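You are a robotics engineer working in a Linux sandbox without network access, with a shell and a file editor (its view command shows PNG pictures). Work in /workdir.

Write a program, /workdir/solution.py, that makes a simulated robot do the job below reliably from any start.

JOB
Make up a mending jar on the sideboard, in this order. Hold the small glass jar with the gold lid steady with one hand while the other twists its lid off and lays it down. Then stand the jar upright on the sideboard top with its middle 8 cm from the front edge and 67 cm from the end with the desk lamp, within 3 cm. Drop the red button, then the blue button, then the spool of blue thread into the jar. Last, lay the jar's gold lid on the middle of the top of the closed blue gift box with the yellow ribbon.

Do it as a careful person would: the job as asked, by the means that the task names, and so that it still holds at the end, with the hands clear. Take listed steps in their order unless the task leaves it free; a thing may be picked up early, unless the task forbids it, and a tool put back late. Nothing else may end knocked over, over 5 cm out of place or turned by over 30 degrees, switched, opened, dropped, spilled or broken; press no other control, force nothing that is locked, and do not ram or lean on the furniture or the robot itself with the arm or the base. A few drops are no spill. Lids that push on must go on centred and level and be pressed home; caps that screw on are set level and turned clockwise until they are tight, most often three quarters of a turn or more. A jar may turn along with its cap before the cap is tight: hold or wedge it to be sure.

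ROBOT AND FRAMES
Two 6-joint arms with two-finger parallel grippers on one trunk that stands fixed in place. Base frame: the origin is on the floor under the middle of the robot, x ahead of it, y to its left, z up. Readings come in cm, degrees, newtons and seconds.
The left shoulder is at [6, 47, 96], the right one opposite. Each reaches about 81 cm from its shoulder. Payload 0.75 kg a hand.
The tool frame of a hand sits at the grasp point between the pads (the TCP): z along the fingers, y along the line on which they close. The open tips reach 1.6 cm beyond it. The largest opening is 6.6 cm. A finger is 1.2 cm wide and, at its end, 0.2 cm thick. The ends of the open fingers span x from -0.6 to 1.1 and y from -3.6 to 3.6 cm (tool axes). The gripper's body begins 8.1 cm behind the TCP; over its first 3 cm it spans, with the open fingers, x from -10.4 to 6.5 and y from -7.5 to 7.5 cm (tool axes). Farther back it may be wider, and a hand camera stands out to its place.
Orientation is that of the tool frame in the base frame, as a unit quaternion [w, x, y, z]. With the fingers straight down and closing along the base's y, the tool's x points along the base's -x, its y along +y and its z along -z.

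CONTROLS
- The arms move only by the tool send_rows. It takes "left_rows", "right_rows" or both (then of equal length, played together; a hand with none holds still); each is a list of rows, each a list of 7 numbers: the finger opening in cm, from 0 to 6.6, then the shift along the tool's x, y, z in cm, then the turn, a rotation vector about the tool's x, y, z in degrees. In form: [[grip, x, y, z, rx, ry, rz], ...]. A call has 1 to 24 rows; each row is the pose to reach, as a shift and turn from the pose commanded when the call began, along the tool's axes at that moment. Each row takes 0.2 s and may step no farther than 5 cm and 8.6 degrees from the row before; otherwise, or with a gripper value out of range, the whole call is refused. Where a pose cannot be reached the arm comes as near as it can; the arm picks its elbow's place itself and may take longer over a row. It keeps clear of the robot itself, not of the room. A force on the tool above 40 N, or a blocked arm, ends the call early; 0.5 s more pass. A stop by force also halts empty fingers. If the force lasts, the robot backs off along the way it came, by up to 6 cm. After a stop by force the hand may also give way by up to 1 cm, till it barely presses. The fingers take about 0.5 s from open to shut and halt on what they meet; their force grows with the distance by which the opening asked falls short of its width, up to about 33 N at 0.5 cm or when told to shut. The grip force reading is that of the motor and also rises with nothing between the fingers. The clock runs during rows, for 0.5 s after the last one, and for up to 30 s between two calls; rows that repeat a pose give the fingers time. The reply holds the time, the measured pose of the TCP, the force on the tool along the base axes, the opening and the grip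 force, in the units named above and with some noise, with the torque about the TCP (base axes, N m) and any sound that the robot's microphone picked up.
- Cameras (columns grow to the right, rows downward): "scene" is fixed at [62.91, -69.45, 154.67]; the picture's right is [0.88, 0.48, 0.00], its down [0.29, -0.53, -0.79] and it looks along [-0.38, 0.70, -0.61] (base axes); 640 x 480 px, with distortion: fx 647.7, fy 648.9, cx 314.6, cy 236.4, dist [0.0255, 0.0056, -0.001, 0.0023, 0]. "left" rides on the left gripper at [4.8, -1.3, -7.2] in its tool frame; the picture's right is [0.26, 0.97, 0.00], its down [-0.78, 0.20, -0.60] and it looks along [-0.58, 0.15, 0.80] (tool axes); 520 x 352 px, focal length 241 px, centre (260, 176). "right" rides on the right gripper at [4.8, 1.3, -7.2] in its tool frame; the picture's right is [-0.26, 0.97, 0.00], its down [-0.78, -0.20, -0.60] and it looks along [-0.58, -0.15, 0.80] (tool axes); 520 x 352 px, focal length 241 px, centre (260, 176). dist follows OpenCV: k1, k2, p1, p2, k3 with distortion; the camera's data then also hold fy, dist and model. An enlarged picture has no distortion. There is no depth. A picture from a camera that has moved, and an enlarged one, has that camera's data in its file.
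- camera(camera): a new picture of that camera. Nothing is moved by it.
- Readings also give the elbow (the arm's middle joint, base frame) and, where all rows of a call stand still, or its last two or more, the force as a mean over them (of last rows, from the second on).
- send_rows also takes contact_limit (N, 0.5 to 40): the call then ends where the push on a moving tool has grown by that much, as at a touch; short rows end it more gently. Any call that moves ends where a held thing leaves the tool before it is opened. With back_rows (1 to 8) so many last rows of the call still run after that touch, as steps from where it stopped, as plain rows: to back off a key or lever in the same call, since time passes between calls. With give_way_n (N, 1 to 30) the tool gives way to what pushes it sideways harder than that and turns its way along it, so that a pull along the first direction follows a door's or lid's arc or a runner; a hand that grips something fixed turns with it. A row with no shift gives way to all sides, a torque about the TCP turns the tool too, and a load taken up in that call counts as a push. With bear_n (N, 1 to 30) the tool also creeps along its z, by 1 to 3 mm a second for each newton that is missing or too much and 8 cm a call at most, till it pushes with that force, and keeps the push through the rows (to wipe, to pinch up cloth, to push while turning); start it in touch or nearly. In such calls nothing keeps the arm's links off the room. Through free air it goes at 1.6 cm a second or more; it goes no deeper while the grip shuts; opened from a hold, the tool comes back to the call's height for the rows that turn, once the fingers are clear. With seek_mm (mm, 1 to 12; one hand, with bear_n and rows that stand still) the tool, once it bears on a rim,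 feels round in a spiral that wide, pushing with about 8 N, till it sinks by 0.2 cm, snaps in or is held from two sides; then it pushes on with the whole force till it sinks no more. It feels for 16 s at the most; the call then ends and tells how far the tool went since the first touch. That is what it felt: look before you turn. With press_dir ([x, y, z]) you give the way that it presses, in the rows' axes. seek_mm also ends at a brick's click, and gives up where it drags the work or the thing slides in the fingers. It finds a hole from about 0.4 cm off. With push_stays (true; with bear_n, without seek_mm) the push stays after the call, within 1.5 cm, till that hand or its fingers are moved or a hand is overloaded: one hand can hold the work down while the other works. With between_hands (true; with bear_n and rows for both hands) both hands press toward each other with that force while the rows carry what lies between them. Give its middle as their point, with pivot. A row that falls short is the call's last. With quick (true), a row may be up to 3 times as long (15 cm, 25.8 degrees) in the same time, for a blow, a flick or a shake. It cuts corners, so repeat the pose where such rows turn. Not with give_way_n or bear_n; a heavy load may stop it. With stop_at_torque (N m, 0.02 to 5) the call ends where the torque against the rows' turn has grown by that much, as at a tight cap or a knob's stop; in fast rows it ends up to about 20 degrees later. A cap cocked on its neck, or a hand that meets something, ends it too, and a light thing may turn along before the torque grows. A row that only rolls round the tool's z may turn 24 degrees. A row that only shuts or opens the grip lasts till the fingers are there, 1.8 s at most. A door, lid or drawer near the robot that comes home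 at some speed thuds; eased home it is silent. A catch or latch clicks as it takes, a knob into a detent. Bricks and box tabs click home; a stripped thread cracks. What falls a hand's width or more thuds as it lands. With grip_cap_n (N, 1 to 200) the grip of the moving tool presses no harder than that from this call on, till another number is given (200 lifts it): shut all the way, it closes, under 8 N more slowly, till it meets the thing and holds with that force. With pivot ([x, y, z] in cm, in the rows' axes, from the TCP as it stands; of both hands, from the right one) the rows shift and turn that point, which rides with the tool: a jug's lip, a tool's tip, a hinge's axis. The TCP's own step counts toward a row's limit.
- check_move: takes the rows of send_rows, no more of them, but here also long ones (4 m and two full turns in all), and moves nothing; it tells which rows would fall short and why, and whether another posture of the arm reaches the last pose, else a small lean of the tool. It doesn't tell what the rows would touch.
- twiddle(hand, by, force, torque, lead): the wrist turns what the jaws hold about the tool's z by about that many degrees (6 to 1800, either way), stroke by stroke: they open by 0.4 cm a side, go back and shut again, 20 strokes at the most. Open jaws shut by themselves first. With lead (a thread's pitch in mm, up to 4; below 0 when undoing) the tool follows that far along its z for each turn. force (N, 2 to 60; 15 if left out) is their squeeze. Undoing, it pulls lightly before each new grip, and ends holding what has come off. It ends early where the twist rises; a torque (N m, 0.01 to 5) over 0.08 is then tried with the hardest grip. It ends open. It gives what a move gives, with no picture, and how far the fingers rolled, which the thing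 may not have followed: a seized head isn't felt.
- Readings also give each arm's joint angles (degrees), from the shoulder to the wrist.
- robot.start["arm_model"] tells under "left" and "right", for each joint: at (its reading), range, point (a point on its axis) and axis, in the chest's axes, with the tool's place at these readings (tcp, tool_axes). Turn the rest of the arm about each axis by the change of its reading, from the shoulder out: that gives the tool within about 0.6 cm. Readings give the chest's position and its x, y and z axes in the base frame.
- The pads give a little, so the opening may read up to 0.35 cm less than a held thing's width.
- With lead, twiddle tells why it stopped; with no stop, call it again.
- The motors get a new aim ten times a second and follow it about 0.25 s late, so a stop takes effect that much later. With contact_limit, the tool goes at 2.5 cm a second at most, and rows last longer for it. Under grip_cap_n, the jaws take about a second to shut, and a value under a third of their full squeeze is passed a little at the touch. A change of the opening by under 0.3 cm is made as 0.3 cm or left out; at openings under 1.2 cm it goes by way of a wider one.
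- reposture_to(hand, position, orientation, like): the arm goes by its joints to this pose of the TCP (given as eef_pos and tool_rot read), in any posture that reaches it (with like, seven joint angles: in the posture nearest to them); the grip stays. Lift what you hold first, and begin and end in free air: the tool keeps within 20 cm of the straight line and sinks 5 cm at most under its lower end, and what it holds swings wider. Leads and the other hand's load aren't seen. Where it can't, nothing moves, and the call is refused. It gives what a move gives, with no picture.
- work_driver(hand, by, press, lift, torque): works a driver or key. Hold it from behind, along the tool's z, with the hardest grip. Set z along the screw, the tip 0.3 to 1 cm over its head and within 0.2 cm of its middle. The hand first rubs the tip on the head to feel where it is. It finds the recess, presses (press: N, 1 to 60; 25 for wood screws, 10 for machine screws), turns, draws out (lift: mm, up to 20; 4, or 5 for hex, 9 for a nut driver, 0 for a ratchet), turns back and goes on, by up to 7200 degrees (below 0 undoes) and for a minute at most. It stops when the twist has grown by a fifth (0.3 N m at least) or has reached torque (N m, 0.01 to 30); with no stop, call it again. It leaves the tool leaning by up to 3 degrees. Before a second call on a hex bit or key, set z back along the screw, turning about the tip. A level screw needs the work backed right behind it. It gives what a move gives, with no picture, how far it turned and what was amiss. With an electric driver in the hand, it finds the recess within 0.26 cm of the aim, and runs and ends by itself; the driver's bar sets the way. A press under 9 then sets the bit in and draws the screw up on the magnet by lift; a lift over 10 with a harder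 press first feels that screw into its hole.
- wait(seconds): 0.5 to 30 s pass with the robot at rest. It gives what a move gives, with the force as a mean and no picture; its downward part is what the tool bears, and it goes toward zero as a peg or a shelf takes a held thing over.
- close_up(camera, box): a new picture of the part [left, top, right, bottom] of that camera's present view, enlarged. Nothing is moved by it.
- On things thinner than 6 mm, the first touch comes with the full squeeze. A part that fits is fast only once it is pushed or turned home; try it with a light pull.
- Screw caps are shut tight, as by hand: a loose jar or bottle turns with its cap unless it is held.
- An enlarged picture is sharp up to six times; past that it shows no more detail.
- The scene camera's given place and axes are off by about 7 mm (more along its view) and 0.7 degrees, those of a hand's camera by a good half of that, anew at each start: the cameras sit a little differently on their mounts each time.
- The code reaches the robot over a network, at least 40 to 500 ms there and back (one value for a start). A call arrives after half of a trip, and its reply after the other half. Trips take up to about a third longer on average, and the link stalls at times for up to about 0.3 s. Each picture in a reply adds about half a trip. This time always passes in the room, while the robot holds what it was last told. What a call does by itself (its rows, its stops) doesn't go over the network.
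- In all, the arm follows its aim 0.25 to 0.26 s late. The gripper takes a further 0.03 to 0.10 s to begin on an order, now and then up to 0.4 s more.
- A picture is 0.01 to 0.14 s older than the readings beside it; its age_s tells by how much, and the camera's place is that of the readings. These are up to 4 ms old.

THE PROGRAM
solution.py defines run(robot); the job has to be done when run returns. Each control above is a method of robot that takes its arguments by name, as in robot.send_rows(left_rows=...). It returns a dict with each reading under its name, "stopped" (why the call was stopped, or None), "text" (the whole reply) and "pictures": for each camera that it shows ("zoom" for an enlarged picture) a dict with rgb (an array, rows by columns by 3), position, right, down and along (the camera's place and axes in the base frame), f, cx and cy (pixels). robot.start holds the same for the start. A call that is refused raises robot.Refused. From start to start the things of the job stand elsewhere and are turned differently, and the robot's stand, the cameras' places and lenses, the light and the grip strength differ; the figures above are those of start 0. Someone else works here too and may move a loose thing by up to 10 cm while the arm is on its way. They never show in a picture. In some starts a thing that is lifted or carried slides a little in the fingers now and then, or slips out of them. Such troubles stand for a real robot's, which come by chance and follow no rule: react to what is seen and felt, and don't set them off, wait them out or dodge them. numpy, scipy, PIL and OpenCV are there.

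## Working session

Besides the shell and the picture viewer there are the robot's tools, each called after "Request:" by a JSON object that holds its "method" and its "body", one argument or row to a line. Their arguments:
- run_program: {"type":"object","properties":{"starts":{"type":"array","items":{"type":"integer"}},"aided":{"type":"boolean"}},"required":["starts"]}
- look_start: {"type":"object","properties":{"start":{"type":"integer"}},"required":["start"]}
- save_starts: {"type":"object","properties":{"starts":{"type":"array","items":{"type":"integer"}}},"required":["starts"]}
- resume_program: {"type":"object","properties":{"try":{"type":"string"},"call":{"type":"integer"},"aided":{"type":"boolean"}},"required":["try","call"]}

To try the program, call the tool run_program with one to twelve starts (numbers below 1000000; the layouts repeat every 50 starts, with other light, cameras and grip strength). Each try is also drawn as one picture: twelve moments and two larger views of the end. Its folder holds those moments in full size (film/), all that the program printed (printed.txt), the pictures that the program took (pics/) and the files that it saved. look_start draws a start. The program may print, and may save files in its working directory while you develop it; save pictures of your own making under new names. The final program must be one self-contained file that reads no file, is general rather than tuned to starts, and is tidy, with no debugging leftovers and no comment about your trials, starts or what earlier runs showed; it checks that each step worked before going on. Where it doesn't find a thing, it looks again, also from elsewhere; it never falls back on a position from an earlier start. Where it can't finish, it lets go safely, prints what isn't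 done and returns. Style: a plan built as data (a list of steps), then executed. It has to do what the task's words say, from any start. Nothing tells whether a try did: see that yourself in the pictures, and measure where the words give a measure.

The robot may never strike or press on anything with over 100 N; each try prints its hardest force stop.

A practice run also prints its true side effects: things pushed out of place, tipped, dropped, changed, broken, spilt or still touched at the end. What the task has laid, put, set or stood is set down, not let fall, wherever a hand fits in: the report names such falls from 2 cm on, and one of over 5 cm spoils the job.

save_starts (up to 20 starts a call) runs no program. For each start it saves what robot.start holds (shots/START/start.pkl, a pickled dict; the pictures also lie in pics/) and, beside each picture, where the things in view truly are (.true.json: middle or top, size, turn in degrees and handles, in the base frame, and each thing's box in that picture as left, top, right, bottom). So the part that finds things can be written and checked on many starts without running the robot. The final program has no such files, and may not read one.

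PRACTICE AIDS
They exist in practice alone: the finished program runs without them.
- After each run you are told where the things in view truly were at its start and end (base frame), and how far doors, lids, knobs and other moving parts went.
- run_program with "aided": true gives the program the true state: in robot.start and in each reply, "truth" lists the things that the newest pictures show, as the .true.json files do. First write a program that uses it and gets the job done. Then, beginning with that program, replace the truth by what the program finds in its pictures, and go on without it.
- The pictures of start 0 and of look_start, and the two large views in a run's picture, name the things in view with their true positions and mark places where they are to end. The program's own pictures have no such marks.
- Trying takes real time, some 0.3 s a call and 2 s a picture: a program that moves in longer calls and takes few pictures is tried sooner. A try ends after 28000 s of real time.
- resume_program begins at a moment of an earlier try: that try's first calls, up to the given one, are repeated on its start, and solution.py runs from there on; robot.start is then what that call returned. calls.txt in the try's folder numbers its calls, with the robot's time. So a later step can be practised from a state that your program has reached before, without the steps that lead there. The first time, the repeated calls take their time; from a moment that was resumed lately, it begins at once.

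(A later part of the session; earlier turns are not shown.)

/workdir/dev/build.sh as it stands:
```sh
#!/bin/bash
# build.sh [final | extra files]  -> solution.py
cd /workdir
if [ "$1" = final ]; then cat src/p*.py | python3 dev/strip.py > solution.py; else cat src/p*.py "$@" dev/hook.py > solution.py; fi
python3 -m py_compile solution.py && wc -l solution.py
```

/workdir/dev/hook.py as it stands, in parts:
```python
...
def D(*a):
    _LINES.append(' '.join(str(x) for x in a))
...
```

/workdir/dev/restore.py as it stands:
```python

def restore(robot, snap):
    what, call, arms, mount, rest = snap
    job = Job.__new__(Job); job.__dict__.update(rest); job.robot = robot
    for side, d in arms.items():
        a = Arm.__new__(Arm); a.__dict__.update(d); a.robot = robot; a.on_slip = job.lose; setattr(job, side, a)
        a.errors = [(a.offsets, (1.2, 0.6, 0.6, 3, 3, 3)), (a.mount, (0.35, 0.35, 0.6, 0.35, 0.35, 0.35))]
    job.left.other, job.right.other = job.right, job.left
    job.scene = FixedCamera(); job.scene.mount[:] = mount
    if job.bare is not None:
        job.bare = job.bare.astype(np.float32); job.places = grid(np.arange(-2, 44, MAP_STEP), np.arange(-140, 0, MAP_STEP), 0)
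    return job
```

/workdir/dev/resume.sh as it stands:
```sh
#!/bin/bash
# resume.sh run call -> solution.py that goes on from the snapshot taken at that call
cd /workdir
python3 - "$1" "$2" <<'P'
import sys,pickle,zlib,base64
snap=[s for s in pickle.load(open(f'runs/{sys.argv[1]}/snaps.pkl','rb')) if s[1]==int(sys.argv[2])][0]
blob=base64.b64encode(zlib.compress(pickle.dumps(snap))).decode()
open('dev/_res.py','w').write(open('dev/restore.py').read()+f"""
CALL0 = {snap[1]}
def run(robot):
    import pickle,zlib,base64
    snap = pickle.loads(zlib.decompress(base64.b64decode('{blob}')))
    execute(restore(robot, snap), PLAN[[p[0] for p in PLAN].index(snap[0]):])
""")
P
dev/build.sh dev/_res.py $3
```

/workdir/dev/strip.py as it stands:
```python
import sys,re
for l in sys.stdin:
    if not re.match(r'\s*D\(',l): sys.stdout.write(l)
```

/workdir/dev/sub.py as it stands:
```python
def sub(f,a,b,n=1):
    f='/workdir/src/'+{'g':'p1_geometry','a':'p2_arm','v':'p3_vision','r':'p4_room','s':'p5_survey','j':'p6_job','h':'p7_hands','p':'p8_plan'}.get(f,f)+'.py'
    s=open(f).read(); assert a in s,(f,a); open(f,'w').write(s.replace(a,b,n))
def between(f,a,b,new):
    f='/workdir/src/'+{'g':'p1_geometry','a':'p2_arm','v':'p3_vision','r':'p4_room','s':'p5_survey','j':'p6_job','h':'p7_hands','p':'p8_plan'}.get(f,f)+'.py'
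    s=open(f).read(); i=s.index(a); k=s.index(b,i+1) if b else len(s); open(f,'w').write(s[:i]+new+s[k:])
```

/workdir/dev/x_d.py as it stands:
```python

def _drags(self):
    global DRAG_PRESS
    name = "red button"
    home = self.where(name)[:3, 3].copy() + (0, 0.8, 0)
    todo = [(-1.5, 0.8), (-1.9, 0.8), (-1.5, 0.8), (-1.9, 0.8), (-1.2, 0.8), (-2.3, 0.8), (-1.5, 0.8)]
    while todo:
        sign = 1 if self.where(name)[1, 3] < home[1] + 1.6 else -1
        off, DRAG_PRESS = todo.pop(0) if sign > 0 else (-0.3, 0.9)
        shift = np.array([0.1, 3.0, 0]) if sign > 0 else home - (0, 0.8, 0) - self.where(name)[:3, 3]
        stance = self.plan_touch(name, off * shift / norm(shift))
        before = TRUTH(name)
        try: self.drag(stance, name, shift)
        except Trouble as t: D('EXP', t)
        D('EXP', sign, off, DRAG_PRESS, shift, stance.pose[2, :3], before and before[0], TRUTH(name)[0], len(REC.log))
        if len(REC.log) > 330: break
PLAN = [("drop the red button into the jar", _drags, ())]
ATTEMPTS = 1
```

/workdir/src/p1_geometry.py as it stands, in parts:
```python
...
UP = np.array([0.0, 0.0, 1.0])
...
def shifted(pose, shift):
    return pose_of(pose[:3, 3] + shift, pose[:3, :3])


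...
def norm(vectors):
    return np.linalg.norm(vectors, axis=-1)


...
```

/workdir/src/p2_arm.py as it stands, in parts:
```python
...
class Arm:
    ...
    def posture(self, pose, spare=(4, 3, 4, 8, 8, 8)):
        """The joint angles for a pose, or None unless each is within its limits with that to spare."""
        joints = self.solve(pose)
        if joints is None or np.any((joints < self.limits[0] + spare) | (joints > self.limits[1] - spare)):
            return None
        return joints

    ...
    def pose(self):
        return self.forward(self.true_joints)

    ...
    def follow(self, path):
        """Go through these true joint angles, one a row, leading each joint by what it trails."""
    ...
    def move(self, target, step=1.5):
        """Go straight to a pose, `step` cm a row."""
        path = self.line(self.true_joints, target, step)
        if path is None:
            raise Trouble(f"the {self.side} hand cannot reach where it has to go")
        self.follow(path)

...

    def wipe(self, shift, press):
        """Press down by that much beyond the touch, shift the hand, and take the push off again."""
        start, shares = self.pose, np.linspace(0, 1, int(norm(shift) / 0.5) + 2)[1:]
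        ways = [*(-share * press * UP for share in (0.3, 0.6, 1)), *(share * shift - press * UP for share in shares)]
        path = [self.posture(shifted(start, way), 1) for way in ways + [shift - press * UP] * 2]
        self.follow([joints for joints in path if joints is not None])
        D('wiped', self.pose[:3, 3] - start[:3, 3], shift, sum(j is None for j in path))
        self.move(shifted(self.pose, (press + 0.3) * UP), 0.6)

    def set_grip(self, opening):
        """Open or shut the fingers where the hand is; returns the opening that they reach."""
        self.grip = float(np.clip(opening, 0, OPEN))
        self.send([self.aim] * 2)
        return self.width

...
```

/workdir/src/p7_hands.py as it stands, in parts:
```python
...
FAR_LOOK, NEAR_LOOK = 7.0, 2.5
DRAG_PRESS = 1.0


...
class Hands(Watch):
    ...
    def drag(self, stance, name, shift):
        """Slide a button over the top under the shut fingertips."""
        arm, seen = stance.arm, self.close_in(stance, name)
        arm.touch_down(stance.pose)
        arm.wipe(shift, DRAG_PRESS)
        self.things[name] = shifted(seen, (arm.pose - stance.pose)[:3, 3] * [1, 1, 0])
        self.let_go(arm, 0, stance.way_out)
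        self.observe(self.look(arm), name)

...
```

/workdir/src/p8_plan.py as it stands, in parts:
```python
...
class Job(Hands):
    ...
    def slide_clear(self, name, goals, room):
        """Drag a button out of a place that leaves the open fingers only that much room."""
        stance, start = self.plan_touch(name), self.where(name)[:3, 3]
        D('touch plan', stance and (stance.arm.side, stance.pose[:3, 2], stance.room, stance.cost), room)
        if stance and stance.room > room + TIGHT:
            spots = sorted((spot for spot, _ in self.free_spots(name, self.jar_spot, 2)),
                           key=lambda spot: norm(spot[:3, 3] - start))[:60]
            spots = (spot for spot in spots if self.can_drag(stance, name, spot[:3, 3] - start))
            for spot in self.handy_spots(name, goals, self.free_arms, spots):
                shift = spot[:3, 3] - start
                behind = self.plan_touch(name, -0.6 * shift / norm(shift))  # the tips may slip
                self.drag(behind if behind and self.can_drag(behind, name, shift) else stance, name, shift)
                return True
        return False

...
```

```bash
cd /workdir; grep -E "EXP|TROUBLE|Error|wiped" runs/038_start114/dbg.txt | cut -c1-200
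```

```text
wiped [ 0.07  2.21 -0.07] [0.1 3.  0. ] 0
EXP 1 -0.3 1.2 [0.1 3.  0. ] [ 0.51 -0.61 -0.61] None ([55.0, 11.4], 80.0, 0) 22
wiped [ 0.3  -2.34  0.02] [-0.15 -2.76  0.  ] 0
EXP -1 -0.3 0.9 [-0.15 -2.76  0.  ] [-0.47  0.61 -0.64] ([55.0, 11.4], 80.0, 0) ([55.2, 9.0], 80.0, 0) 43
wiped [-0.22  2.6  -0.49] [0.1 3.  0. ] 0
EXP 1 0 0.6 [0.1 3.  0. ] [ 0.53 -0.55 -0.65] ([55.2, 9.0], 80.0, 0) ([55.2, 9.0], 80.0, 0) 63
wiped [ 0.08  2.6  -0.07] [0.1 3.  0. ] 0
EXP 1 -0.3 0.6 [0.1 3.  0. ] [ 0.52 -0.59 -0.62] ([55.2, 9.0], 80.0, 0) ([55.1, 9.9], 80.0, 0) 81
wiped [ 0.09  2.34 -0.64] [0.1 3.  0. ] 0
EXP 1 0 1.2 [0.1 3.  0. ] [-0.43  0.6  -0.68] ([55.1, 9.9], 80.0, 0) ([55.1, 10.0], 80.0, 0) 102
wiped [ 0.03  2.67 -0.75] [0.1 3.  0. ] 0
EXP 1 -0.5 1.2 [0.1 3.  0. ] [ 0.53 -0.54 -0.65] ([55.1, 10.0], 80.0, 0) ([55.1, 10.0], 80.0, 0) 124
wiped [ 0.1   2.41 -0.56] [0.1 3.  0. ] 0
EXP 1 -0.3 1.2 [0.1 3.  0. ] [-0.4   0.62 -0.68] ([55.1, 10.0], 80.0, 0) ([54.9, 10.0], 80.0, 0) 147
wiped [ 0.03  2.59 -0.05] [0.1 3.  0. ] 0
EXP 1 -0.3 0.9 [0.1 3.  0. ] [-0.46  0.6  -0.66] ([54.9, 10.0], 80.0, 0) ([54.7, 12.4], 80.0, 0) 165
```

```bash
cd /workdir; sed -i 's/    todo = .*/    todo = [(-1.5, 0.8), (-1.9, 0.8), (-1.5, 0.8), (-1.9, 0.8), (-1.2, 0.8), (-2.3, 0.8), (-1.5, 0.8)]/' dev/x_d.py; dev/resume.sh 030_start114 130 dev/x_d.py
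```

```text
2012 solution.py
```

Request:
{"method": "resume_program", "body": {
  "try": "030_start114",
  "call": 130,
  "aided": true
}}

```text
start 114: the program ran to its end; ended at 228 s after 0 calls; force stops 0; side effects: none; picture: runs/039_start114/film.png
truly, at the start (base frame, cm): small honey jar middle [45.0, 13.0, 95.5], turned -90.0 degrees; sideboard top top [49.8, -4.0, 80.0], turned -90.0 degrees; coat button middle [55.0, 8.8, 80.2], turned -142.0 degrees; jar small top [45.0, 13.0, 92.7], turned -90.0 degrees; coat button middle [31.7, -14.2, 80.2], turned 97.0 degrees; thread spool middle [36.0, -8.1, 82.1], turned 66.0 degrees; small honey jar lid middle [45.0, 13.0, 98.2], turned -90.0 degrees; gift box lid middle [45.0, 13.0, 89.7], turned -90.0 degrees; fifty pence till key middle [41.0, -46.4, 93.4], slid to -0.0 (shut 0.0, open 0.4); one pound fifty till key middle [41.0, -52.0, 93.4], slid to -0.0 (shut 0.0, open 0.4); twenty pence till key middle [41.0, -40.8, 93.4], slid to -0.0 (shut 0.0, open 0.4); clear till key middle [41.0, -57.6, 93.4], slid to -0.0 (shut 0.0, open 0.4); cash till key middle [41.0, -63.2, 93.4], slid to -0.0 (shut 0.0, open 0.4); shop till middle [48.0, -52.0, 90.2], turned -90.0 degrees; till drawer middle [42.6, -52.0, 83.2], slid to 0.0 (shut 0.0, open 15.0); gift box middle [45.0, 13.0, 84.8], turned -90.0 degrees
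truly, at the end (base frame, cm): small honey jar middle [36.9, -1.3, 83.2], turned -110.0 degrees; sideboard top top [49.8, -4.0, 80.0], turned -90.0 degrees; coat button middle [55.0, 8.8, 80.2], turned -142.0 degrees; jar small top [36.9, -1.3, 80.4], turned -110.0 degrees; coat button middle [31.7, -14.2, 80.2], turned 97.0 degrees; thread spool middle [36.0, -8.1, 82.1], turned 66.0 degrees; small honey jar lid middle [42.6, -23.5, 80.8], turned 130.0 degrees; gift box lid middle [45.0, 13.0, 89.7], turned -90.0 degrees; coin middle [36.0, -16.0, 80.1], turned -90.0 degrees; cash box key middle [48.9, -13.1, 83.6], turned to 0.0 degrees (shut 0.0, open 90.0); coin middle [34.0, -20.0, 80.1], turned -90.0 degrees; gift box middle [45.0, 13.0, 84.8], turned -90.0 degrees; coin middle [36.0, -24.0, 80.1], turned -90.0 degrees; cash box lid middle [57.8, -13.0, 87.6], turned to -0.0 degrees (shut 0.0, open 105.0); cash box middle [58.0, -13.0, 82.6], turned -90.0 degrees; coin middle [34.0, -28.0, 80.1], turned -90.0 degrees
truly, parts that move: fifty pence till key slides from 0 (shut) to 4 (open) mm: -0 at the start, -0 to -0 on the way, -0 at the end; one pound fifty till key slides from 0 (shut) to 4 (open) mm: -0 at the start, -0 to -0 on the way, -0 at the end; twenty pence till key slides from 0 (shut) to 4 (open) mm: -0 at the start, -0 to -0 on the way, -0 at the end; clear till key slides from 0 (shut) to 4 (open) mm: -0 at the start, -0 to -0 on the way, -0 at the end; cash till key slides from 0 (shut) to 4 (open) mm: -0 at the start, -0 to -0 on the way, -0 at the end; till drawer slides from 0 (shut) to 150 (open) mm: 0 at the start, 0 to 0 on the way, 0 at the end; cash box key turns from 0 (shut) to 90 (open) degrees: 0 at the start, 0 to 0 on the way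, 0 at the end; cash box lid turns from 0 (shut) to 105 (open) degrees: -0 at the start, -0 to -0 on the way, -0 at the end
^^^^^^^^^^^^^^^^^^
  File "solution.py", line 1499, in drag
    arm, seen = stance.arm, self.close_in(stance, name)
                ^^^^^^^^^^
AttributeError: 'NoneType' object has no attribute 'arm'
```

```bash
cd /workdir; r=$(ls -d runs/*_start114 | tail -1); echo $r; grep -E "EXP|TROUBLE|Error|wiped|touch" $r/dbg.txt | cut -c1-170
```

```text
runs/039_start114
AttributeError: 'NoneType' object has no attribute 'arm'
```

```bash
cd /workdir; python3 - <<'E'
import sys; sys.path.insert(0,'dev')
from sub import *
between('a','    def wipe(self','    def set_grip','''    def wipe(self, shift, press=1.0):
        """Press on what the hand touches and shift it; ends early if the hand slides off and sinks."""
        start, shares = self.pose, np.linspace(0, 1, int(norm(shift) / 0.5) + 2)[1:]
        ways = [-share * press * UP for share in (0.3, 0.6, 1)] + [share * shift - press * UP for share in shares]
        path = [joints for way in ways if (joints := self.posture(shifted(start, way), 1)) is not None]
        for first in range(0, len(path), 8):
            self.follow(path[first:first + 8])
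            D('wiped', self.pose[:3, 3] - start[:3, 3], shift)
            if self.pose[2, 3] < start[2, 3] - 0.3:
                break
        self.move(shifted(self.pose, (press + 0.3) * UP), 0.6)

''')
sub('h','arm.wipe(shift, DRAG_PRESS)','arm.wipe(shift)')
sub('h','DRAG_PRESS = 1.0\n','')
sub('p','-0.6 * shift / norm(shift))  # the tips may slip','-0.4 * shift / norm(shift))  # the tips may slip')
E
dev/build.sh; grep -n "def drag" -A10 src/p7_hands.py
```

```text
1978 solution.py
356:    def drag(self, stance, name, shift):
357-        """Slide a button over the top under the shut fingertips."""
358-        arm, seen = stance.arm, self.close_in(stance, name)
359-        arm.touch_down(stance.pose)
360-        arm.wipe(shift)
361-        self.things[name] = shifted(seen, (arm.pose - stance.pose)[:3, 3] * [1, 1, 0])
362-        self.let_go(arm, 0, stance.way_out)
363-        self.observe(self.look(arm), name)
364-
365-    def close_in(self, stance, name):
366-        """Bring the hand close to a thing, moving the stance to where its camera sees the thing."""
```

Request:
{"method": "run_program", "body": {
  "starts": [163,164,170,171,172,173,174,175,177,178],
  "aided": true
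}}

```text
start 163: the program ran to its end; ended at 488 s after 271 calls; force stops 0; side effects: none; picture: runs/040_start163/film.png
truly, at the start (base frame, cm): small honey jar middle [40.0, 8.0, 95.5], turned -90.0 degrees; sideboard top top [44.8, -9.0, 80.0], turned -90.0 degrees; coat button middle [51.2, 3.9, 80.2], turned -180.0 degrees; jar small top [40.0, 8.0, 92.7], turned -90.0 degrees; coat button middle [36.1, -13.2, 80.2], turned 41.0 degrees; thread spool middle [26.0, -13.6, 82.1], turned 66.0 degrees; small honey jar lid middle [40.0, 8.0, 98.2], turned -90.0 degrees; gift box lid middle [40.0, 8.0, 89.7], turned -90.0 degrees; gift box middle [40.0, 8.0, 84.8], turned -90.0 degrees; coin middle [31.0, -21.0, 80.1], turned -90.0 degrees; cash box key middle [43.9, -18.1, 83.6], turned to 0.0 degrees (shut 0.0, open 90.0); coin middle [29.0, -25.0, 80.1], turned -90.0 degrees; cash box lid middle [52.7, -18.0, 87.6], turned to -0.0 degrees (shut 0.0, open 105.0); coin middle [31.0, -29.0, 80.1], turned -90.0 degrees; twenty pence till key middle [36.0, -45.8, 93.4], slid to -0.0 (shut 0.0, open 0.4); coin middle [29.0, -33.0, 80.1], turned -90.0 degrees
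truly, at the end (base frame, cm): small honey jar middle [31.8, -6.2, 83.2], turned -110.0 degrees; sideboard top top [44.8, -9.0, 80.0], turned -90.0 degrees; coat button middle [31.9, -6.0, 80.6], turned 160.0 degrees; jar small top [31.8, -6.2, 80.4], turned -110.0 degrees; coat button middle [32.1, -6.4, 81.1], turned 43.0 degrees; thread spool middle [32.4, -6.1, 83.5], turned 67.0 degrees; small honey jar lid middle [40.2, 8.0, 92.9], turned -110.0 degrees; gift box lid middle [40.0, 8.0, 89.7], turned -90.0 degrees; twenty pence till key middle [36.0, -45.8, 93.4], slid to -0.0 (shut 0.0, open 0.4); fifty pence till key middle [36.0, -51.4, 93.4], slid to -0.0 (shut 0.0, open 0.4); coin middle [29.0, -33.0, 80.1], turned -90.0 degrees; coin middle [29.0, -25.0, 80.1], turned -90.0 degrees; coin middle [31.0, -29.0, 80.1], turned -90.0 degrees; coin middle [31.0, -21.0, 80.1], turned -90.0 degrees; desk lamp middle [44.1, 50.7, 102.8], turned -99.0 degrees; cash box key middle [43.9, -18.1, 83.6], turned to 0.0 degrees (shut 0.0, open 90.0)
truly, parts that move: cash box key turns from 0 (shut) to 90 (open) degrees: 0 at the start, 0 to 0 on the way, 0 at the end; cash box lid turns from 0 (shut) to 105 (open) degrees: -0 at the start, -0 to -0 on the way, -0 at the end; twenty pence till key slides from 0 (shut) to 4 (open) mm: -0 at the start, -0 to -0 on the way, -0 at the end; fifty pence till key slides from 0 (shut) to 4 (open) mm: -0 at the start, -0 to -0 on the way, -0 at the end; one pound fifty till key slides from 0 (shut) to 4 (open) mm: -0 at the start, -0 to -0 on the way, -0 at the end; clear till key slides from 0 (shut) to 4 (open) mm: -0 at the start, -0 to -0 on the way, -0 at the end; desk lamp switch slides from 0 (shut) to 2 (open) mm: -0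 at the start, -0 to -0 on the way, -0 at the end; top sideboard drawer slides from 0 (shut) to 308 (open) mm: 0 at the start, 0 to 0 on the way, 0 at the end

start 164: the program ran to its end; ended at 590 s after 341 calls; force stops 0; side effects: none; picture: runs/040_start164/film.png
truly, at the start (base frame, cm): small honey jar middle [45.0, 13.0, 95.5], turned -90.0 degrees; sideboard top top [49.8, -4.0, 80.0], turned -90.0 degrees; coat button middle [55.0, 8.8, 80.2], turned -142.0 degrees; jar small top [45.0, 13.0, 92.7], turned -90.0 degrees; coat button middle [31.7, -14.2, 80.2], turned 97.0 degrees; thread spool middle [36.0, -8.1, 82.1], turned 66.0 degrees; small honey jar lid middle [45.0, 13.0, 98.2], turned -90.0 degrees; gift box lid middle [45.0, 13.0, 89.7], turned -90.0 degrees; fifty pence till key middle [41.0, -46.4, 93.4], slid to -0.0 (shut 0.0, open 0.4); one pound fifty till key middle [41.0, -52.0, 93.4], slid to -0.0 (shut 0.0, open 0.4); twenty pence till key middle [41.0, -40.8, 93.4], slid to -0.0 (shut 0.0, open 0.4); clear till key middle [41.0, -57.6, 93.4], slid to -0.0 (shut 0.0, open 0.4); cash till key middle [41.0, -63.2, 93.4], slid to -0.0 (shut 0.0, open 0.4); shop till middle [48.0, -52.0, 90.2], turned -90.0 degrees; till drawer middle [42.6, -52.0, 83.2], slid to 0.0 (shut 0.0, open 15.0); gift box middle [45.0, 13.0, 84.8], turned -90.0 degrees
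truly, at the end (base frame, cm): small honey jar middle [37.0, -1.1, 83.2], turned -99.0 degrees; sideboard top top [49.8, -4.0, 80.0], turned -90.0 degrees; coat button middle [36.3, -1.5, 80.6], turned -50.0 degrees; jar small top [37.0, -1.1, 80.4], turned -99.0 degrees; coat button middle [37.6, -1.5, 81.1], turned 154.0 degrees; thread spool middle [37.1, -1.1, 83.5], turned 69.0 degrees; small honey jar lid middle [45.1, 12.8, 92.9], turned 178.0 degrees; gift box lid middle [45.1, 12.9, 89.7], turned -90.0 degrees; twenty pence till key middle [41.0, -40.8, 93.4], slid to -0.0 (shut 0.0, open 0.4); fifty pence till key middle [41.0, -46.4, 93.4], slid to -0.0 (shut 0.0, open 0.4); one pound fifty till key middle [41.0, -52.0, 93.4], slid to -0.0 (shut 0.0, open 0.4); coin middle [34.0, -28.0, 80.1], turned -90.0 degrees; coin middle [36.0, -24.0, 80.1], turned -90.0 degrees; coin middle [34.0, -20.0, 80.1], turned -90.0 degrees; clear till key middle [41.0, -57.6, 93.4], slid to -0.0 (shut 0.0, open 0.4); coin middle [36.0, -16.0, 80.1], turned -90.0 degrees
truly, parts that move: fifty pence till key slides from 0 (shut) to 4 (open) mm: -0 at the start, -0 to -0 on the way, -0 at the end; one pound fifty till key slides from 0 (shut) to 4 (open) mm: -0 at the start, -0 to -0 on the way, -0 at the end; twenty pence till key slides from 0 (shut) to 4 (open) mm: -0 at the start, -0 to -0 on the way, -0 at the end; clear till key slides from 0 (shut) to 4 (open) mm: -0 at the start, -0 to -0 on the way, -0 at the end; cash till key slides from 0 (shut) to 4 (open) mm: -0 at the start, -0 to -0 on the way, -0 at the end; till drawer slides from 0 (shut) to 150 (open) mm: 0 at the start, 0 to 0 on the way, 0 at the end; cash box key turns from 0 (shut) to 90 (open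) degrees: 0 at the start, 0 to 0 on the way, 0 at the end; cash box lid turns from 0 (shut) to 105 (open) degrees: -0 at the start, -0 to -0 on the way, -0 at the end

start 170: the program ran to its end; ended at 396 s after 249 calls; force stops 0; side effects: none; picture: runs/040_start170/film.png
truly, at the start (base frame, cm): small honey jar middle [45.0, 8.0, 95.5], turned -90.0 degrees; sideboard top top [49.8, -9.0, 80.0], turned -90.0 degrees; coat button middle [43.4, -16.1, 80.2], turned -93.0 degrees; jar small top [45.0, 8.0, 92.7], turned -90.0 degrees; coat button middle [45.6, -23.4, 80.2], turned -42.0 degrees; thread spool middle [35.4, -12.7, 82.1], turned 108.0 degrees; small honey jar lid middle [45.0, 8.0, 98.2], turned -90.0 degrees; gift box lid middle [45.0, 8.0, 89.7], turned -90.0 degrees; gift box middle [45.0, 8.0, 84.8], turned -90.0 degrees; coin middle [36.0, -21.0, 80.1], turned -90.0 degrees; coin middle [34.0, -25.0, 80.1], turned -90.0 degrees; cash box key middle [48.9, -18.1, 83.6], turned to 0.0 degrees (shut 0.0, open 90.0); coin middle [36.0, -29.0, 80.1], turned -90.0 degrees; cash box lid middle [57.7, -18.0, 87.6], turned to -0.0 degrees (shut 0.0, open 105.0); coin middle [34.0, -33.0, 80.1], turned -90.0 degrees; twenty pence till key middle [41.0, -45.8, 93.4], slid to -0.0 (shut 0.0, open 0.4)
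truly, at the end (base frame, cm): small honey jar middle [37.4, -5.4, 83.2], turned -99.0 degrees; sideboard top top [49.8, -9.0, 80.0], turned -90.0 degrees; coat button middle [37.3, -5.6, 80.6], turned -72.0 degrees; jar small top [37.4, -5.4, 80.4], turned -99.0 degrees; coat button middle [37.6, -5.2, 81.1], turned -12.0 degrees; thread spool middle [37.3, -5.3, 83.5], turned 107.0 degrees; small honey jar lid middle [45.2, 8.2, 92.9], turned 154.0 degrees; gift box lid middle [45.1, 8.0, 89.7], turned -90.0 degrees; twenty pence till key middle [41.0, -45.8, 93.4], slid to -0.0 (shut 0.0, open 0.4); fifty pence till key middle [41.0, -51.4, 93.4], slid to -0.0 (shut 0.0, open 0.4); coin middle [34.0, -33.0, 80.1], turned -90.0 degrees; coin middle [34.0, -25.0, 80.1], turned -90.0 degrees; coin middle [36.0, -29.0, 80.1], turned -90.0 degrees; coin middle [36.0, -21.0, 80.1], turned -90.0 degrees
truly, parts that move: cash box key turns from 0 (shut) to 90 (open) degrees: 0 at the start, 0 to 0 on the way, 0 at the end; cash box lid turns from 0 (shut) to 105 (open) degrees: -0 at the start, -0 to -0 on the way, -0 at the end; twenty pence till key slides from 0 (shut) to 4 (open) mm: -0 at the start, -0 to -0 on the way, -0 at the end; fifty pence till key slides from 0 (shut) to 4 (open) mm: -0 at the start, -0 to -0 on the way, -0 at the end; one pound fifty till key slides from 0 (shut) to 4 (open) mm: -0 at the start, -0 to -0 on the way, -0 at the end; clear till key slides from 0 (shut) to 4 (open) mm: -0 at the start, -0 to -0 on the way, -0 at the end; desk lamp switch slides from 0 (shut) to 2 (open) mm: -0 at the start, -0 to -0 on the way, -0 at the end; top sideboard drawer slides from 0 (shut) to 308 (open) mm: 0 at the start, 0 to 0 on the way, 0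 at the end

start 171: the program ran to its end; ended at 404 s after 274 calls; force stops 0; side effects: none; picture: runs/040_start171/film.png
truly, at the start (base frame, cm): small honey jar middle [45.0, 13.0, 95.5], turned -90.0 degrees; sideboard top top [49.8, -4.0, 80.0], turned -90.0 degrees; coat button middle [30.1, 1.3, 80.2], turned -7.0 degrees; jar small top [45.0, 13.0, 92.7], turned -90.0 degrees; coat button middle [45.3, -13.6, 80.2], turned -94.0 degrees; thread spool middle [43.2, -7.5, 82.1], turned 174.0 degrees; small honey jar lid middle [45.0, 13.0, 98.2], turned -90.0 degrees; gift box lid middle [45.0, 13.0, 89.7], turned -90.0 degrees; fifty pence till key middle [41.0, -46.4, 93.4], slid to -0.0 (shut 0.0, open 0.4); one pound fifty till key middle [41.0, -52.0, 93.4], slid to -0.0 (shut 0.0, open 0.4); twenty pence till key middle [41.0, -40.8, 93.4], slid to -0.0 (shut 0.0, open 0.4); clear till key middle [41.0, -57.6, 93.4], slid to -0.0 (shut 0.0, open 0.4); cash till key middle [41.0, -63.2, 93.4], slid to -0.0 (shut 0.0, open 0.4); shop till middle [48.0, -52.0, 90.2], turned -90.0 degrees; till drawer middle [42.6, -52.0, 83.2], slid to 0.0 (shut 0.0, open 15.0); gift box middle [45.0, 13.0, 84.8], turned -90.0 degrees
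truly, at the end (base frame, cm): small honey jar middle [37.1, -1.2, 83.2], turned -101.0 degrees; sideboard top top [49.8, -4.0, 80.0], turned -90.0 degrees; coat button middle [37.1, -1.3, 80.6], turned 4.0 degrees; jar small top [37.1, -1.2, 80.4], turned -101.0 degrees; coat button middle [38.0, -0.9, 81.1], turned -72.0 degrees; thread spool middle [36.9, -1.5, 83.5], turned 179.0 degrees; small honey jar lid middle [45.3, 12.3, 92.9], turned 30.0 degrees; gift box lid middle [45.1, 12.9, 89.7], turned -90.0 degrees; twenty pence till key middle [41.0, -40.8, 93.4], slid to -0.0 (shut 0.0, open 0.4); fifty pence till key middle [41.0, -46.4, 93.4], slid to -0.0 (shut 0.0, open 0.4); one pound fifty till key middle [41.0, -52.0, 93.4], slid to -0.0 (shut 0.0, open 0.4); coin middle [34.0, -28.0, 80.1], turned -90.0 degrees; coin middle [36.0, -24.0, 80.1], turned -90.0 degrees; coin middle [34.0, -20.0, 80.1], turned -90.0 degrees; coin middle [36.0, -16.0, 80.1], turned -90.0 degrees
truly, parts that move: fifty pence till key slides from 0 (shut) to 4 (open) mm: -0 at the start, -0 to -0 on the way, -0 at the end; one pound fifty till key slides from 0 (shut) to 4 (open) mm: -0 at the start, -0 to -0 on the way, -0 at the end; twenty pence till key slides from 0 (shut) to 4 (open) mm: -0 at the start, -0 to -0 on the way, -0 at the end; clear till key slides from 0 (shut) to 4 (open) mm: -0 at the start, -0 to -0 on the way, -0 at the end; cash till key slides from 0 (shut) to 4 (open) mm: -0 at the start, -0 to -0 on the way, -0 at the end; till drawer slides from 0 (shut) to 150 (open) mm: 0 at the start, 0 to 0 on the way, 0 at the end; desk lamp switch slides from 0 (shut) to 2 (open) mm: -0 at the start, -0 to -0 on the way, -0 at the end; cash box key turns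 from 0 (shut) to 90 (open) degrees: 0 at the start, 0 to 0 on the way, 0 at the end

start 172: the program ran to its end; ended at 452 s after 293 calls; force stops 0; side effects: none; picture: runs/040_start172/film.png
truly, at the start (base frame, cm): small honey jar middle [40.0, 18.0, 95.5], turned -90.0 degrees; sideboard top top [44.8, 1.0, 80.0], turned -90.0 degrees; coat button middle [52.0, 9.6, 80.2], turned -116.0 degrees; jar small top [40.0, 18.0, 92.7], turned -90.0 degrees; coat button middle [35.3, -5.8, 80.2], turned -117.0 degrees; thread spool middle [26.4, -9.3, 82.1], turned -169.0 degrees; small honey jar lid middle [40.0, 18.0, 98.2], turned -90.0 degrees; gift box lid middle [40.0, 18.0, 89.7], turned -90.0 degrees; one pound fifty till key middle [36.0, -47.0, 93.4], slid to -0.0 (shut 0.0, open 0.4); clear till key middle [36.0, -52.6, 93.4], slid to -0.0 (shut 0.0, open 0.4); fifty pence till key middle [36.0, -41.4, 93.4], slid to -0.0 (shut 0.0, open 0.4); cash till key middle [36.0, -58.2, 93.4], slid to -0.0 (shut 0.0, open 0.4); twenty pence till key middle [36.0, -35.8, 93.4], slid to -0.0 (shut 0.0, open 0.4); shop till middle [43.0, -47.0, 90.2], turned -90.0 degrees; till drawer middle [37.6, -47.0, 83.2], slid to 0.0 (shut 0.0, open 15.0); gift box middle [40.0, 18.0, 84.8], turned -90.0 degrees
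truly, at the end (base frame, cm): small honey jar middle [32.0, 3.9, 83.2], turned -110.0 degrees; sideboard top top [44.8, 1.0, 80.0], turned -90.0 degrees; coat button middle [32.1, 3.8, 80.6], turned -146.0 degrees; jar small top [32.0, 3.9, 80.4], turned -110.0 degrees; coat button middle [32.0, 3.3, 81.1], turned -111.0 degrees; thread spool middle [32.0, 3.4, 83.5], turned -175.0 degrees; small honey jar lid middle [40.1, 18.0, 92.9], turned 168.0 degrees; gift box lid middle [40.1, 17.9, 89.7], turned -90.0 degrees; twenty pence till key middle [36.0, -35.8, 93.4], slid to -0.0 (shut 0.0, open 0.4); fifty pence till key middle [36.0, -41.4, 93.4], slid to -0.0 (shut 0.0, open 0.4); one pound fifty till key middle [36.0, -47.0, 93.4], slid to -0.0 (shut 0.0, open 0.4); clear till key middle [36.0, -52.6, 93.4], slid to -0.0 (shut 0.0, open 0.4); coin middle [29.0, -23.0, 80.1], turned -90.0 degrees; cash till key middle [36.0, -58.2, 93.4], slid to -0.0 (shut 0.0, open 0.4); coin middle [31.0, -19.0, 80.1], turned -90.0 degrees; till drawer middle [37.6, -47.0, 83.2], slid to 0.0 (shut 0.0, open 15.0)
truly, parts that move: one pound fifty till key slides from 0 (shut) to 4 (open) mm: -0 at the start, -0 to -0 on the way, -0 at the end; clear till key slides from 0 (shut) to 4 (open) mm: -0 at the start, -0 to -0 on the way, -0 at the end; fifty pence till key slides from 0 (shut) to 4 (open) mm: -0 at the start, -0 to -0 on the way, -0 at the end; cash till key slides from 0 (shut) to 4 (open) mm: -0 at the start, -0 to -0 on the way, -0 at the end; twenty pence till key slides from 0 (shut) to 4 (open) mm: -0 at the start, -0 to -0 on the way, -0 at the end; till drawer slides from 0 (shut) to 150 (open) mm: 0 at the start, 0 to 0 on the way, 0 at the end; cash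 box key turns from 0 (shut) to 90 (open) degrees: 0 at the start, 0 to 0 on the way, 0 at the end; cash box lid turns from 0 (shut) to 105 (open) degrees: -0 at the start, -0 to -0 on the way, -0 at the end
drop the spool into the jar: the spool has been moved

start 173: the program ran to its end; ended at 607 s after 335 calls; force stops 0; side effects: jar small/cap on the floor; jar small/cap was dropped, not set down; small honey jar lid was let fall 108 cm into its place; picture: runs/040_start173/film.png
truly, at the start (base frame, cm): small honey jar middle [45.0, 13.0, 95.5], turned -90.0 degrees; sideboard top top [49.8, -4.0, 80.0], turned -90.0 degrees; coat button middle [34.5, 7.1, 80.2], turned 177.0 degrees; jar small top [45.0, 13.0, 92.7], turned -90.0 degrees; coat button middle [46.2, -7.1, 80.2], turned 135.0 degrees; thread spool middle [41.2, -12.5, 82.1], turned -25.0 degrees; small honey jar lid middle [45.0, 13.0, 98.2], turned -90.0 degrees; gift box lid middle [45.0, 13.0, 89.7], turned -90.0 degrees; fifty pence till key middle [41.0, -46.4, 93.4], slid to -0.0 (shut 0.0, open 0.4); one pound fifty till key middle [41.0, -52.0, 93.4], slid to -0.0 (shut 0.0, open 0.4); twenty pence till key middle [41.0, -40.8, 93.4], slid to -0.0 (shut 0.0, open 0.4); clear till key middle [41.0, -57.6, 93.4], slid to -0.0 (shut 0.0, open 0.4); cash till key middle [41.0, -63.2, 93.4], slid to -0.0 (shut 0.0, open 0.4); shop till middle [48.0, -52.0, 90.2], turned -90.0 degrees; till drawer middle [42.6, -52.0, 83.2], slid to 0.0 (shut 0.0, open 15.0); gift box middle [45.0, 13.0, 84.8], turned -90.0 degrees
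truly, at the end (base frame, cm): small honey jar middle [45.1, 12.7, 95.5], turned -71.0 degrees; sideboard top top [49.8, -4.0, 80.0], turned -90.0 degrees; coat button middle [34.5, 7.1, 80.2], turned 177.0 degrees; jar small top [45.1, 12.7, 92.7], turned -71.0 degrees; coat button middle [46.2, -7.1, 80.2], turned 135.0 degrees; thread spool middle [41.2, -12.5, 82.1], turned -25.0 degrees; gift box lid middle [45.0, 13.0, 89.7], turned -90.0 degrees; twenty pence till key middle [41.0, -40.8, 93.4], slid to -0.0 (shut 0.0, open 0.4); fifty pence till key middle [41.0, -46.4, 93.4], slid to -0.0 (shut 0.0, open 0.4); one pound fifty till key middle [41.0, -52.0, 93.4], slid to -0.0 (shut 0.0, open 0.4); coin middle [34.0, -28.0, 80.1], turned -90.0 degrees; coin middle [36.0, -24.0, 80.1], turned -90.0 degrees; coin middle [34.0, -20.0, 80.1], turned -90.0 degrees; coin middle [36.0, -16.0, 80.1], turned -90.0 degrees
truly, parts that move: fifty pence till key slides from 0 (shut) to 4 (open) mm: -0 at the start, -0 to -0 on the way, -0 at the end; one pound fifty till key slides from 0 (shut) to 4 (open) mm: -0 at the start, -0 to -0 on the way, -0 at the end; twenty pence till key slides from 0 (shut) to 4 (open) mm: -0 at the start, -0 to -0 on the way, -0 at the end; clear till key slides from 0 (shut) to 4 (open) mm: -0 at the start, -0 to -0 on the way, -0 at the end; cash till key slides from 0 (shut) to 4 (open) mm: -0 at the start, -0 to -0 on the way, -0 at the end; till drawer slides from 0 (shut) to 150 (open) mm: 0 at the start, 0 to 0 on the way, 0 at the end; desk lamp switch slides from 0 (shut) to 2 (open) mm: -0 at the start, -0 to -0 on the way, -0 at the end; cash box key turns from 0 (shut) to 90 (open) degrees: 0 at the start, 0 to 0 on the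 way, 0 at the end
lay the lid down: the lid is not where it was
lay the lid down: the lid is nowhere to be seen
lay the lid down: the lid is nowhere to be seen
lay the lid down: the lid is nowhere to be seen
lay the lid down: the lid is nowhere to be seen
lay the lid down: the lid is nowhere to be seen
lay the lid down: the lid is nowhere to be seen
Not done: lay the lid down; stand the jar on its spot; drop the red button into the jar; drop the blue button into the jar; drop the spool into the jar; lay the lid on the gift box; draw the hands clear

start 174: the program ran to its end; ended at 471 s after 269 calls; force stops 0; side effects: none; picture: runs/040_start174/film.png
truly, at the start (base frame, cm): small honey jar middle [50.0, 13.0, 95.5], turned -90.0 degrees; sideboard top top [54.8, -4.0, 80.0], turned -90.0 degrees; coat button middle [50.8, -5.3, 80.2], turned -118.0 degrees; jar small top [50.0, 13.0, 92.7], turned -90.0 degrees; coat button middle [38.0, 5.5, 80.2], turned -124.0 degrees; thread spool middle [35.7, -5.4, 82.1], turned -100.0 degrees; small honey jar lid middle [50.0, 13.0, 98.2], turned -90.0 degrees; gift box lid middle [50.0, 13.0, 89.7], turned -90.0 degrees; fifty pence till key middle [46.0, -46.4, 93.4], slid to -0.0 (shut 0.0, open 0.4); one pound fifty till key middle [46.0, -52.0, 93.4], slid to -0.0 (shut 0.0, open 0.4); twenty pence till key middle [46.0, -40.8, 93.4], slid to -0.0 (shut 0.0, open 0.4); clear till key middle [46.0, -57.6, 93.4], slid to -0.0 (shut 0.0, open 0.4); cash till key middle [46.0, -63.2, 93.4], slid to -0.0 (shut 0.0, open 0.4); shop till middle [53.0, -52.0, 90.2], turned -90.0 degrees; till drawer middle [47.6, -52.0, 83.2], slid to 0.0 (shut 0.0, open 15.0); coin middle [39.0,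 -28.0, 80.1], turned -90.0 degrees
truly, at the end (base frame, cm): small honey jar middle [41.8, -1.4, 83.2], turned -111.0 degrees; sideboard top top [54.8, -4.0, 80.0], turned -90.0 degrees; coat button middle [41.9, -1.3, 80.6], turned -108.0 degrees; jar small top [41.8, -1.4, 80.4], turned -111.0 degrees; coat button middle [42.5, -0.8, 81.1], turned -147.0 degrees; thread spool middle [42.1, -1.0, 83.5], turned -113.0 degrees; small honey jar lid middle [50.2, 12.6, 92.9], turned 17.0 degrees; gift box lid middle [50.1, 12.9, 89.7], turned -90.0 degrees; twenty pence till key middle [46.0, -40.8, 93.4], slid to -0.0 (shut 0.0, open 0.4); fifty pence till key middle [46.0, -46.4, 93.4], slid to -0.0 (shut 0.0, open 0.4); one pound fifty till key middle [46.0, -52.0, 93.4], slid to -0.0 (shut 0.0, open 0.4); coin middle [39.0, -28.0, 80.1], turned -90.0 degrees; coin middle [39.0, -20.0, 80.1], turned -90.0 degrees; coin middle [41.0, -24.0, 80.1], turned -90.0 degrees; clear till key middle [46.0, -57.6, 93.4], slid to -0.0 (shut 0.0, open 0.4)
truly, parts that move: fifty pence till key slides from 0 (shut) to 4 (open) mm: -0 at the start, -0 to -0 on the way, -0 at the end; one pound fifty till key slides from 0 (shut) to 4 (open) mm: -0 at the start, -0 to -0 on the way, -0 at the end; twenty pence till key slides from 0 (shut) to 4 (open) mm: -0 at the start, -0 to -0 on the way, -0 at the end; clear till key slides from 0 (shut) to 4 (open) mm: -0 at the start, -0 to -0 on the way, -0 at the end; cash till key slides from 0 (shut) to 4 (open) mm: -0 at the start, -0 to -0 on the way, -0 at the end; till drawer slides from 0 (shut) to 150 (open) mm: 0 at the start, 0 to 0 on the way, 0 at the end; desk lamp switch slides from 0 (shut) to 2 (open) mm: -0 at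 the start, -0 to -0 on the way, -0 at the end; cash box key turns from 0 (shut) to 90 (open) degrees: 0 at the start, 0 to 0 on the way, 0 at the end

start 175: the program ran to its end; ended at 461 s after 312 calls; force stops 0; side effects: none; picture: runs/040_start175/film.png
truly, at the start (base frame, cm): small honey jar middle [50.0, 13.0, 95.5], turned -90.0 degrees; sideboard top top [54.8, -4.0, 80.0], turned -90.0 degrees; coat button middle [48.6, 1.8, 80.2], turned 87.0 degrees; jar small top [50.0, 13.0, 92.7], turned -90.0 degrees; coat button middle [49.7, -3.4, 80.2], turned 51.0 degrees; thread spool middle [40.9, -10.8, 82.1], turned 18.0 degrees; small honey jar lid middle [50.0, 13.0, 98.2], turned -90.0 degrees; gift box lid middle [50.0, 13.0, 89.7], turned -90.0 degrees; fifty pence till key middle [46.0, -46.4, 93.4], slid to -0.0 (shut 0.0, open 0.4); one pound fifty till key middle [46.0, -52.0, 93.4], slid to -0.0 (shut 0.0, open 0.4); twenty pence till key middle [46.0, -40.8, 93.4], slid to -0.0 (shut 0.0, open 0.4); clear till key middle [46.0, -57.6, 93.4], slid to -0.0 (shut 0.0, open 0.4); cash till key middle [46.0, -63.2, 93.4], slid to -0.0 (shut 0.0, open 0.4); shop till middle [53.0, -52.0, 90.2], turned -90.0 degrees; till drawer middle [47.6, -52.0, 83.2], slid to 0.0 (shut 0.0, open 15.0); coin middle [39.0, -28.0, 80.1], turned -90.0 degrees
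truly, at the end (base frame, cm): small honey jar middle [41.9, -1.5, 83.2], turned -60.0 degrees; sideboard top top [54.8, -4.0, 80.0], turned -90.0 degrees; coat button middle [41.8, -1.7, 80.6], turned -151.0 degrees; jar small top [41.9, -1.5, 80.4], turned -60.0 degrees; coat button middle [41.7, -2.4, 81.1], turned 50.0 degrees; thread spool middle [41.9, -1.5, 83.5], turned 18.0 degrees; small honey jar lid middle [50.1, 12.9, 92.9], turned 10.0 degrees; gift box lid middle [50.0, 13.0, 89.7], turned -90.0 degrees; twenty pence till key middle [46.0, -40.8, 93.4], slid to -0.0 (shut 0.0, open 0.4); fifty pence till key middle [46.0, -46.4, 93.4], slid to -0.0 (shut 0.0, open 0.4); one pound fifty till key middle [46.0, -52.0, 93.4], slid to -0.0 (shut 0.0, open 0.4); coin middle [39.0, -28.0, 80.1], turned -90.0 degrees; coin middle [39.0, -20.0, 80.1], turned -90.0 degrees; coin middle [41.0, -24.0, 80.1], turned -90.0 degrees; clear till key middle [46.0, -57.6, 93.4], slid to -0.0 (shut 0.0, open 0.4)
truly, parts that move: fifty pence till key slides from 0 (shut) to 4 (open) mm: -0 at the start, -0 to -0 on the way, -0 at the end; one pound fifty till key slides from 0 (shut) to 4 (open) mm: -0 at the start, -0 to -0 on the way, -0 at the end; twenty pence till key slides from 0 (shut) to 4 (open) mm: -0 at the start, -0 to -0 on the way, -0 at the end; clear till key slides from 0 (shut) to 4 (open) mm: -0 at the start, -0 to -0 on the way, -0 at the end; cash till key slides from 0 (shut) to 4 (open) mm: -0 at the start, -0 to -0 on the way, -0 at the end; till drawer slides from 0 (shut) to 150 (open) mm: 0 at the start, 0 to 0 on the way, 0 at the end; desk lamp switch slides from 0 (shut) to 2 (open) mm: -0 at the start, -0 to -0 on the way, -0 at the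 end; cash box lid turns from 0 (shut) to 105 (open) degrees: -0 at the start, -0 to -0 on the way, -0 at the end

start 177: the program ran to its end; ended at 477 s after 289 calls; force stops 0; side effects: none; picture: runs/040_start177/film.png
truly, at the start (base frame, cm): small honey jar middle [50.0, 18.0, 95.5], turned -90.0 degrees; coat button middle [39.8, 13.8, 80.2], turned -150.0 degrees; jar small top [50.0, 18.0, 92.7], turned -90.0 degrees; coat button middle [42.3, -14.0, 80.2], turned 12.0 degrees; thread spool middle [36.8, -9.1, 82.1], turned 13.0 degrees; small honey jar lid middle [50.0, 18.0, 98.2], turned -90.0 degrees; gift box lid middle [50.0, 18.0, 89.7], turned -90.0 degrees; one pound fifty till key middle [46.0, -47.0, 93.4], slid to -0.0 (shut 0.0, open 0.4); fifty pence till key middle [46.0, -41.4, 93.4], slid to -0.0 (shut 0.0, open 0.4); clear till key middle [46.0, -52.6, 93.4], slid to -0.0 (shut 0.0, open 0.4); twenty pence till key middle [46.0, -35.8, 93.4], slid to -0.0 (shut 0.0, open 0.4); cash till key middle [46.0, -58.2, 93.4], slid to -0.0 (shut 0.0, open 0.4); shop till middle [53.0, -47.0, 90.2], turned -90.0 degrees; till drawer middle [47.6, -47.0, 83.2], slid to 0.0 (shut 0.0, open 15.0); gift box middle [50.0, 18.0, 84.8], turned -90.0 degrees; coin middle [39.0, -23.0, 80.1], turned -90.0 degrees
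truly, at the end (base frame, cm): small honey jar middle [42.2, 4.1, 83.2], turned -50.0 degrees; sideboard top top [54.8, 1.0, 80.0], turned -90.0 degrees; coat button middle [42.2, 3.9, 80.6], turned 171.0 degrees; jar small top [42.2, 4.1, 80.4], turned -50.0 degrees; coat button middle [42.3, 3.4, 81.1], turned 22.0 degrees; thread spool middle [42.2, 3.5, 83.5], turned 14.0 degrees; small honey jar lid middle [50.0, 17.7, 92.9], turned 120.0 degrees; gift box lid middle [50.0, 17.9, 89.7], turned -90.0 degrees; twenty pence till key middle [46.0, -35.8, 93.4], slid to -0.0 (shut 0.0, open 0.4); fifty pence till key middle [46.0, -41.4, 93.4], slid to -0.0 (shut 0.0, open 0.4); one pound fifty till key middle [46.0, -47.0, 93.4], slid to -0.0 (shut 0.0, open 0.4); coin middle [39.0, -23.0, 80.1], turned -90.0 degrees; coin middle [41.0, -19.0, 80.1], turned -90.0 degrees; coin middle [39.0, -15.0, 80.1], turned -90.0 degrees
truly, parts that move: one pound fifty till key slides from 0 (shut) to 4 (open) mm: -0 at the start, -0 to -0 on the way, -0 at the end; fifty pence till key slides from 0 (shut) to 4 (open) mm: -0 at the start, -0 to -0 on the way, -0 at the end; clear till key slides from 0 (shut) to 4 (open) mm: -0 at the start, -0 to -0 on the way, -0 at the end; twenty pence till key slides from 0 (shut) to 4 (open) mm: -0 at the start, -0 to -0 on the way, -0 at the end; cash till key slides from 0 (shut) to 4 (open) mm: -0 at the start, -0 to -0 on the way, -0 at the end; till drawer slides from 0 (shut) to 150 (open) mm: 0 at the start, 0 to 0 on the way, 0 at the end; desk lamp switch slides from 0 (shut) to 2 (open) mm: -0 at the start, -0 to -0 on the way, -0 at the end; cash box key turns from 0 (shut) to 90 (open) degrees: 0 at the start, 0 to 0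 on the way, 0 at the end

start 178: the program ran to its end; ended at 399 s after 271 calls; force stops 0; side effects: none; picture: runs/040_start178/film.png
truly, at the start (base frame, cm): small honey jar middle [50.0, 18.0, 95.5], turned -90.0 degrees; sideboard top top [54.8, 1.0, 80.0], turned -90.0 degrees; coat button middle [38.5, -2.9, 80.2], turned -135.0 degrees; jar small top [50.0, 18.0, 92.7], turned -90.0 degrees; coat button middle [50.7, -8.3, 80.2], turned -98.0 degrees; thread spool middle [45.3, -1.8, 82.1], turned 158.0 degrees; small honey jar lid middle [50.0, 18.0, 98.2], turned -90.0 degrees; gift box lid middle [50.0, 18.0, 89.7], turned -90.0 degrees; one pound fifty till key middle [46.0, -47.0, 93.4], slid to -0.0 (shut 0.0, open 0.4); clear till key middle [46.0, -52.6, 93.4], slid to -0.0 (shut 0.0, open 0.4); fifty pence till key middle [46.0, -41.4, 93.4], slid to -0.0 (shut 0.0, open 0.4); cash till key middle [46.0, -58.2, 93.4], slid to -0.0 (shut 0.0, open 0.4); shop till middle [53.0, -47.0, 90.2], turned -90.0 degrees; till drawer middle [47.6, -47.0, 83.2], slid to 0.0 (shut 0.0, open 15.0); gift box middle [50.0, 18.0, 84.8], turned -90.0 degrees; coin middle [39.0, -23.0, 80.1], turned -90.0 degrees
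truly, at the end (base frame, cm): small honey jar middle [41.4, 4.6, 83.2], turned -91.0 degrees; sideboard top top [54.8, 1.0, 80.0], turned -90.0 degrees; jar small top [41.4, 4.6, 80.4], turned -91.0 degrees; coat button middle [41.1, 4.7, 81.1], turned -80.0 degrees; thread spool middle [41.4, 5.0, 83.5], turned 156.0 degrees; small honey jar lid middle [50.2, 17.7, 92.9], turned 38.0 degrees; gift box lid middle [50.1, 18.0, 89.7], turned -90.0 degrees; twenty pence till key middle [46.0, -35.8, 93.4], slid to -0.0 (shut 0.0, open 0.4); fifty pence till key middle [46.0, -41.4, 93.4], slid to -0.0 (shut 0.0, open 0.4); one pound fifty till key middle [46.0, -47.0, 93.4], slid to -0.0 (shut 0.0, open 0.4); clear till key middle [46.0, -52.6, 93.4], slid to -0.0 (shut 0.0, open 0.4); coin middle [39.0, -23.0, 80.1], turned -90.0 degrees; coin middle [41.0, -19.0, 80.1], turned -90.0 degrees; coin middle [39.0, -15.0, 80.1], turned -90.0 degrees
truly, parts that move: one pound fifty till key slides from 0 (shut) to 4 (open) mm: -0 at the start, -0 to -0 on the way, -0 at the end; clear till key slides from 0 (shut) to 4 (open) mm: -0 at the start, -0 to -0 on the way, -0 at the end; fifty pence till key slides from 0 (shut) to 4 (open) mm: -0 at the start, -0 to -0 on the way, -0 at the end; cash till key slides from 0 (shut) to 4 (open) mm: -0 at the start, -0 to -0 on the way, -0 at the end; till drawer slides from 0 (shut) to 150 (open) mm: 0 at the start, 0 to 0 on the way, 0 at the end; twenty pence till key slides from 0 (shut) to 4 (open) mm: -0 at the start, -0 to -0 on the way, -0 at the end; cash box key turns from 0 (shut) to 90 (open) degrees: 0 at the start, 0 to 0 on the way, 0 at the end; cash box lid turns from 0 (shut) to 105 (open) degrees: -0 at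 the start, -0 to -0 on the way, -0 at the end
```

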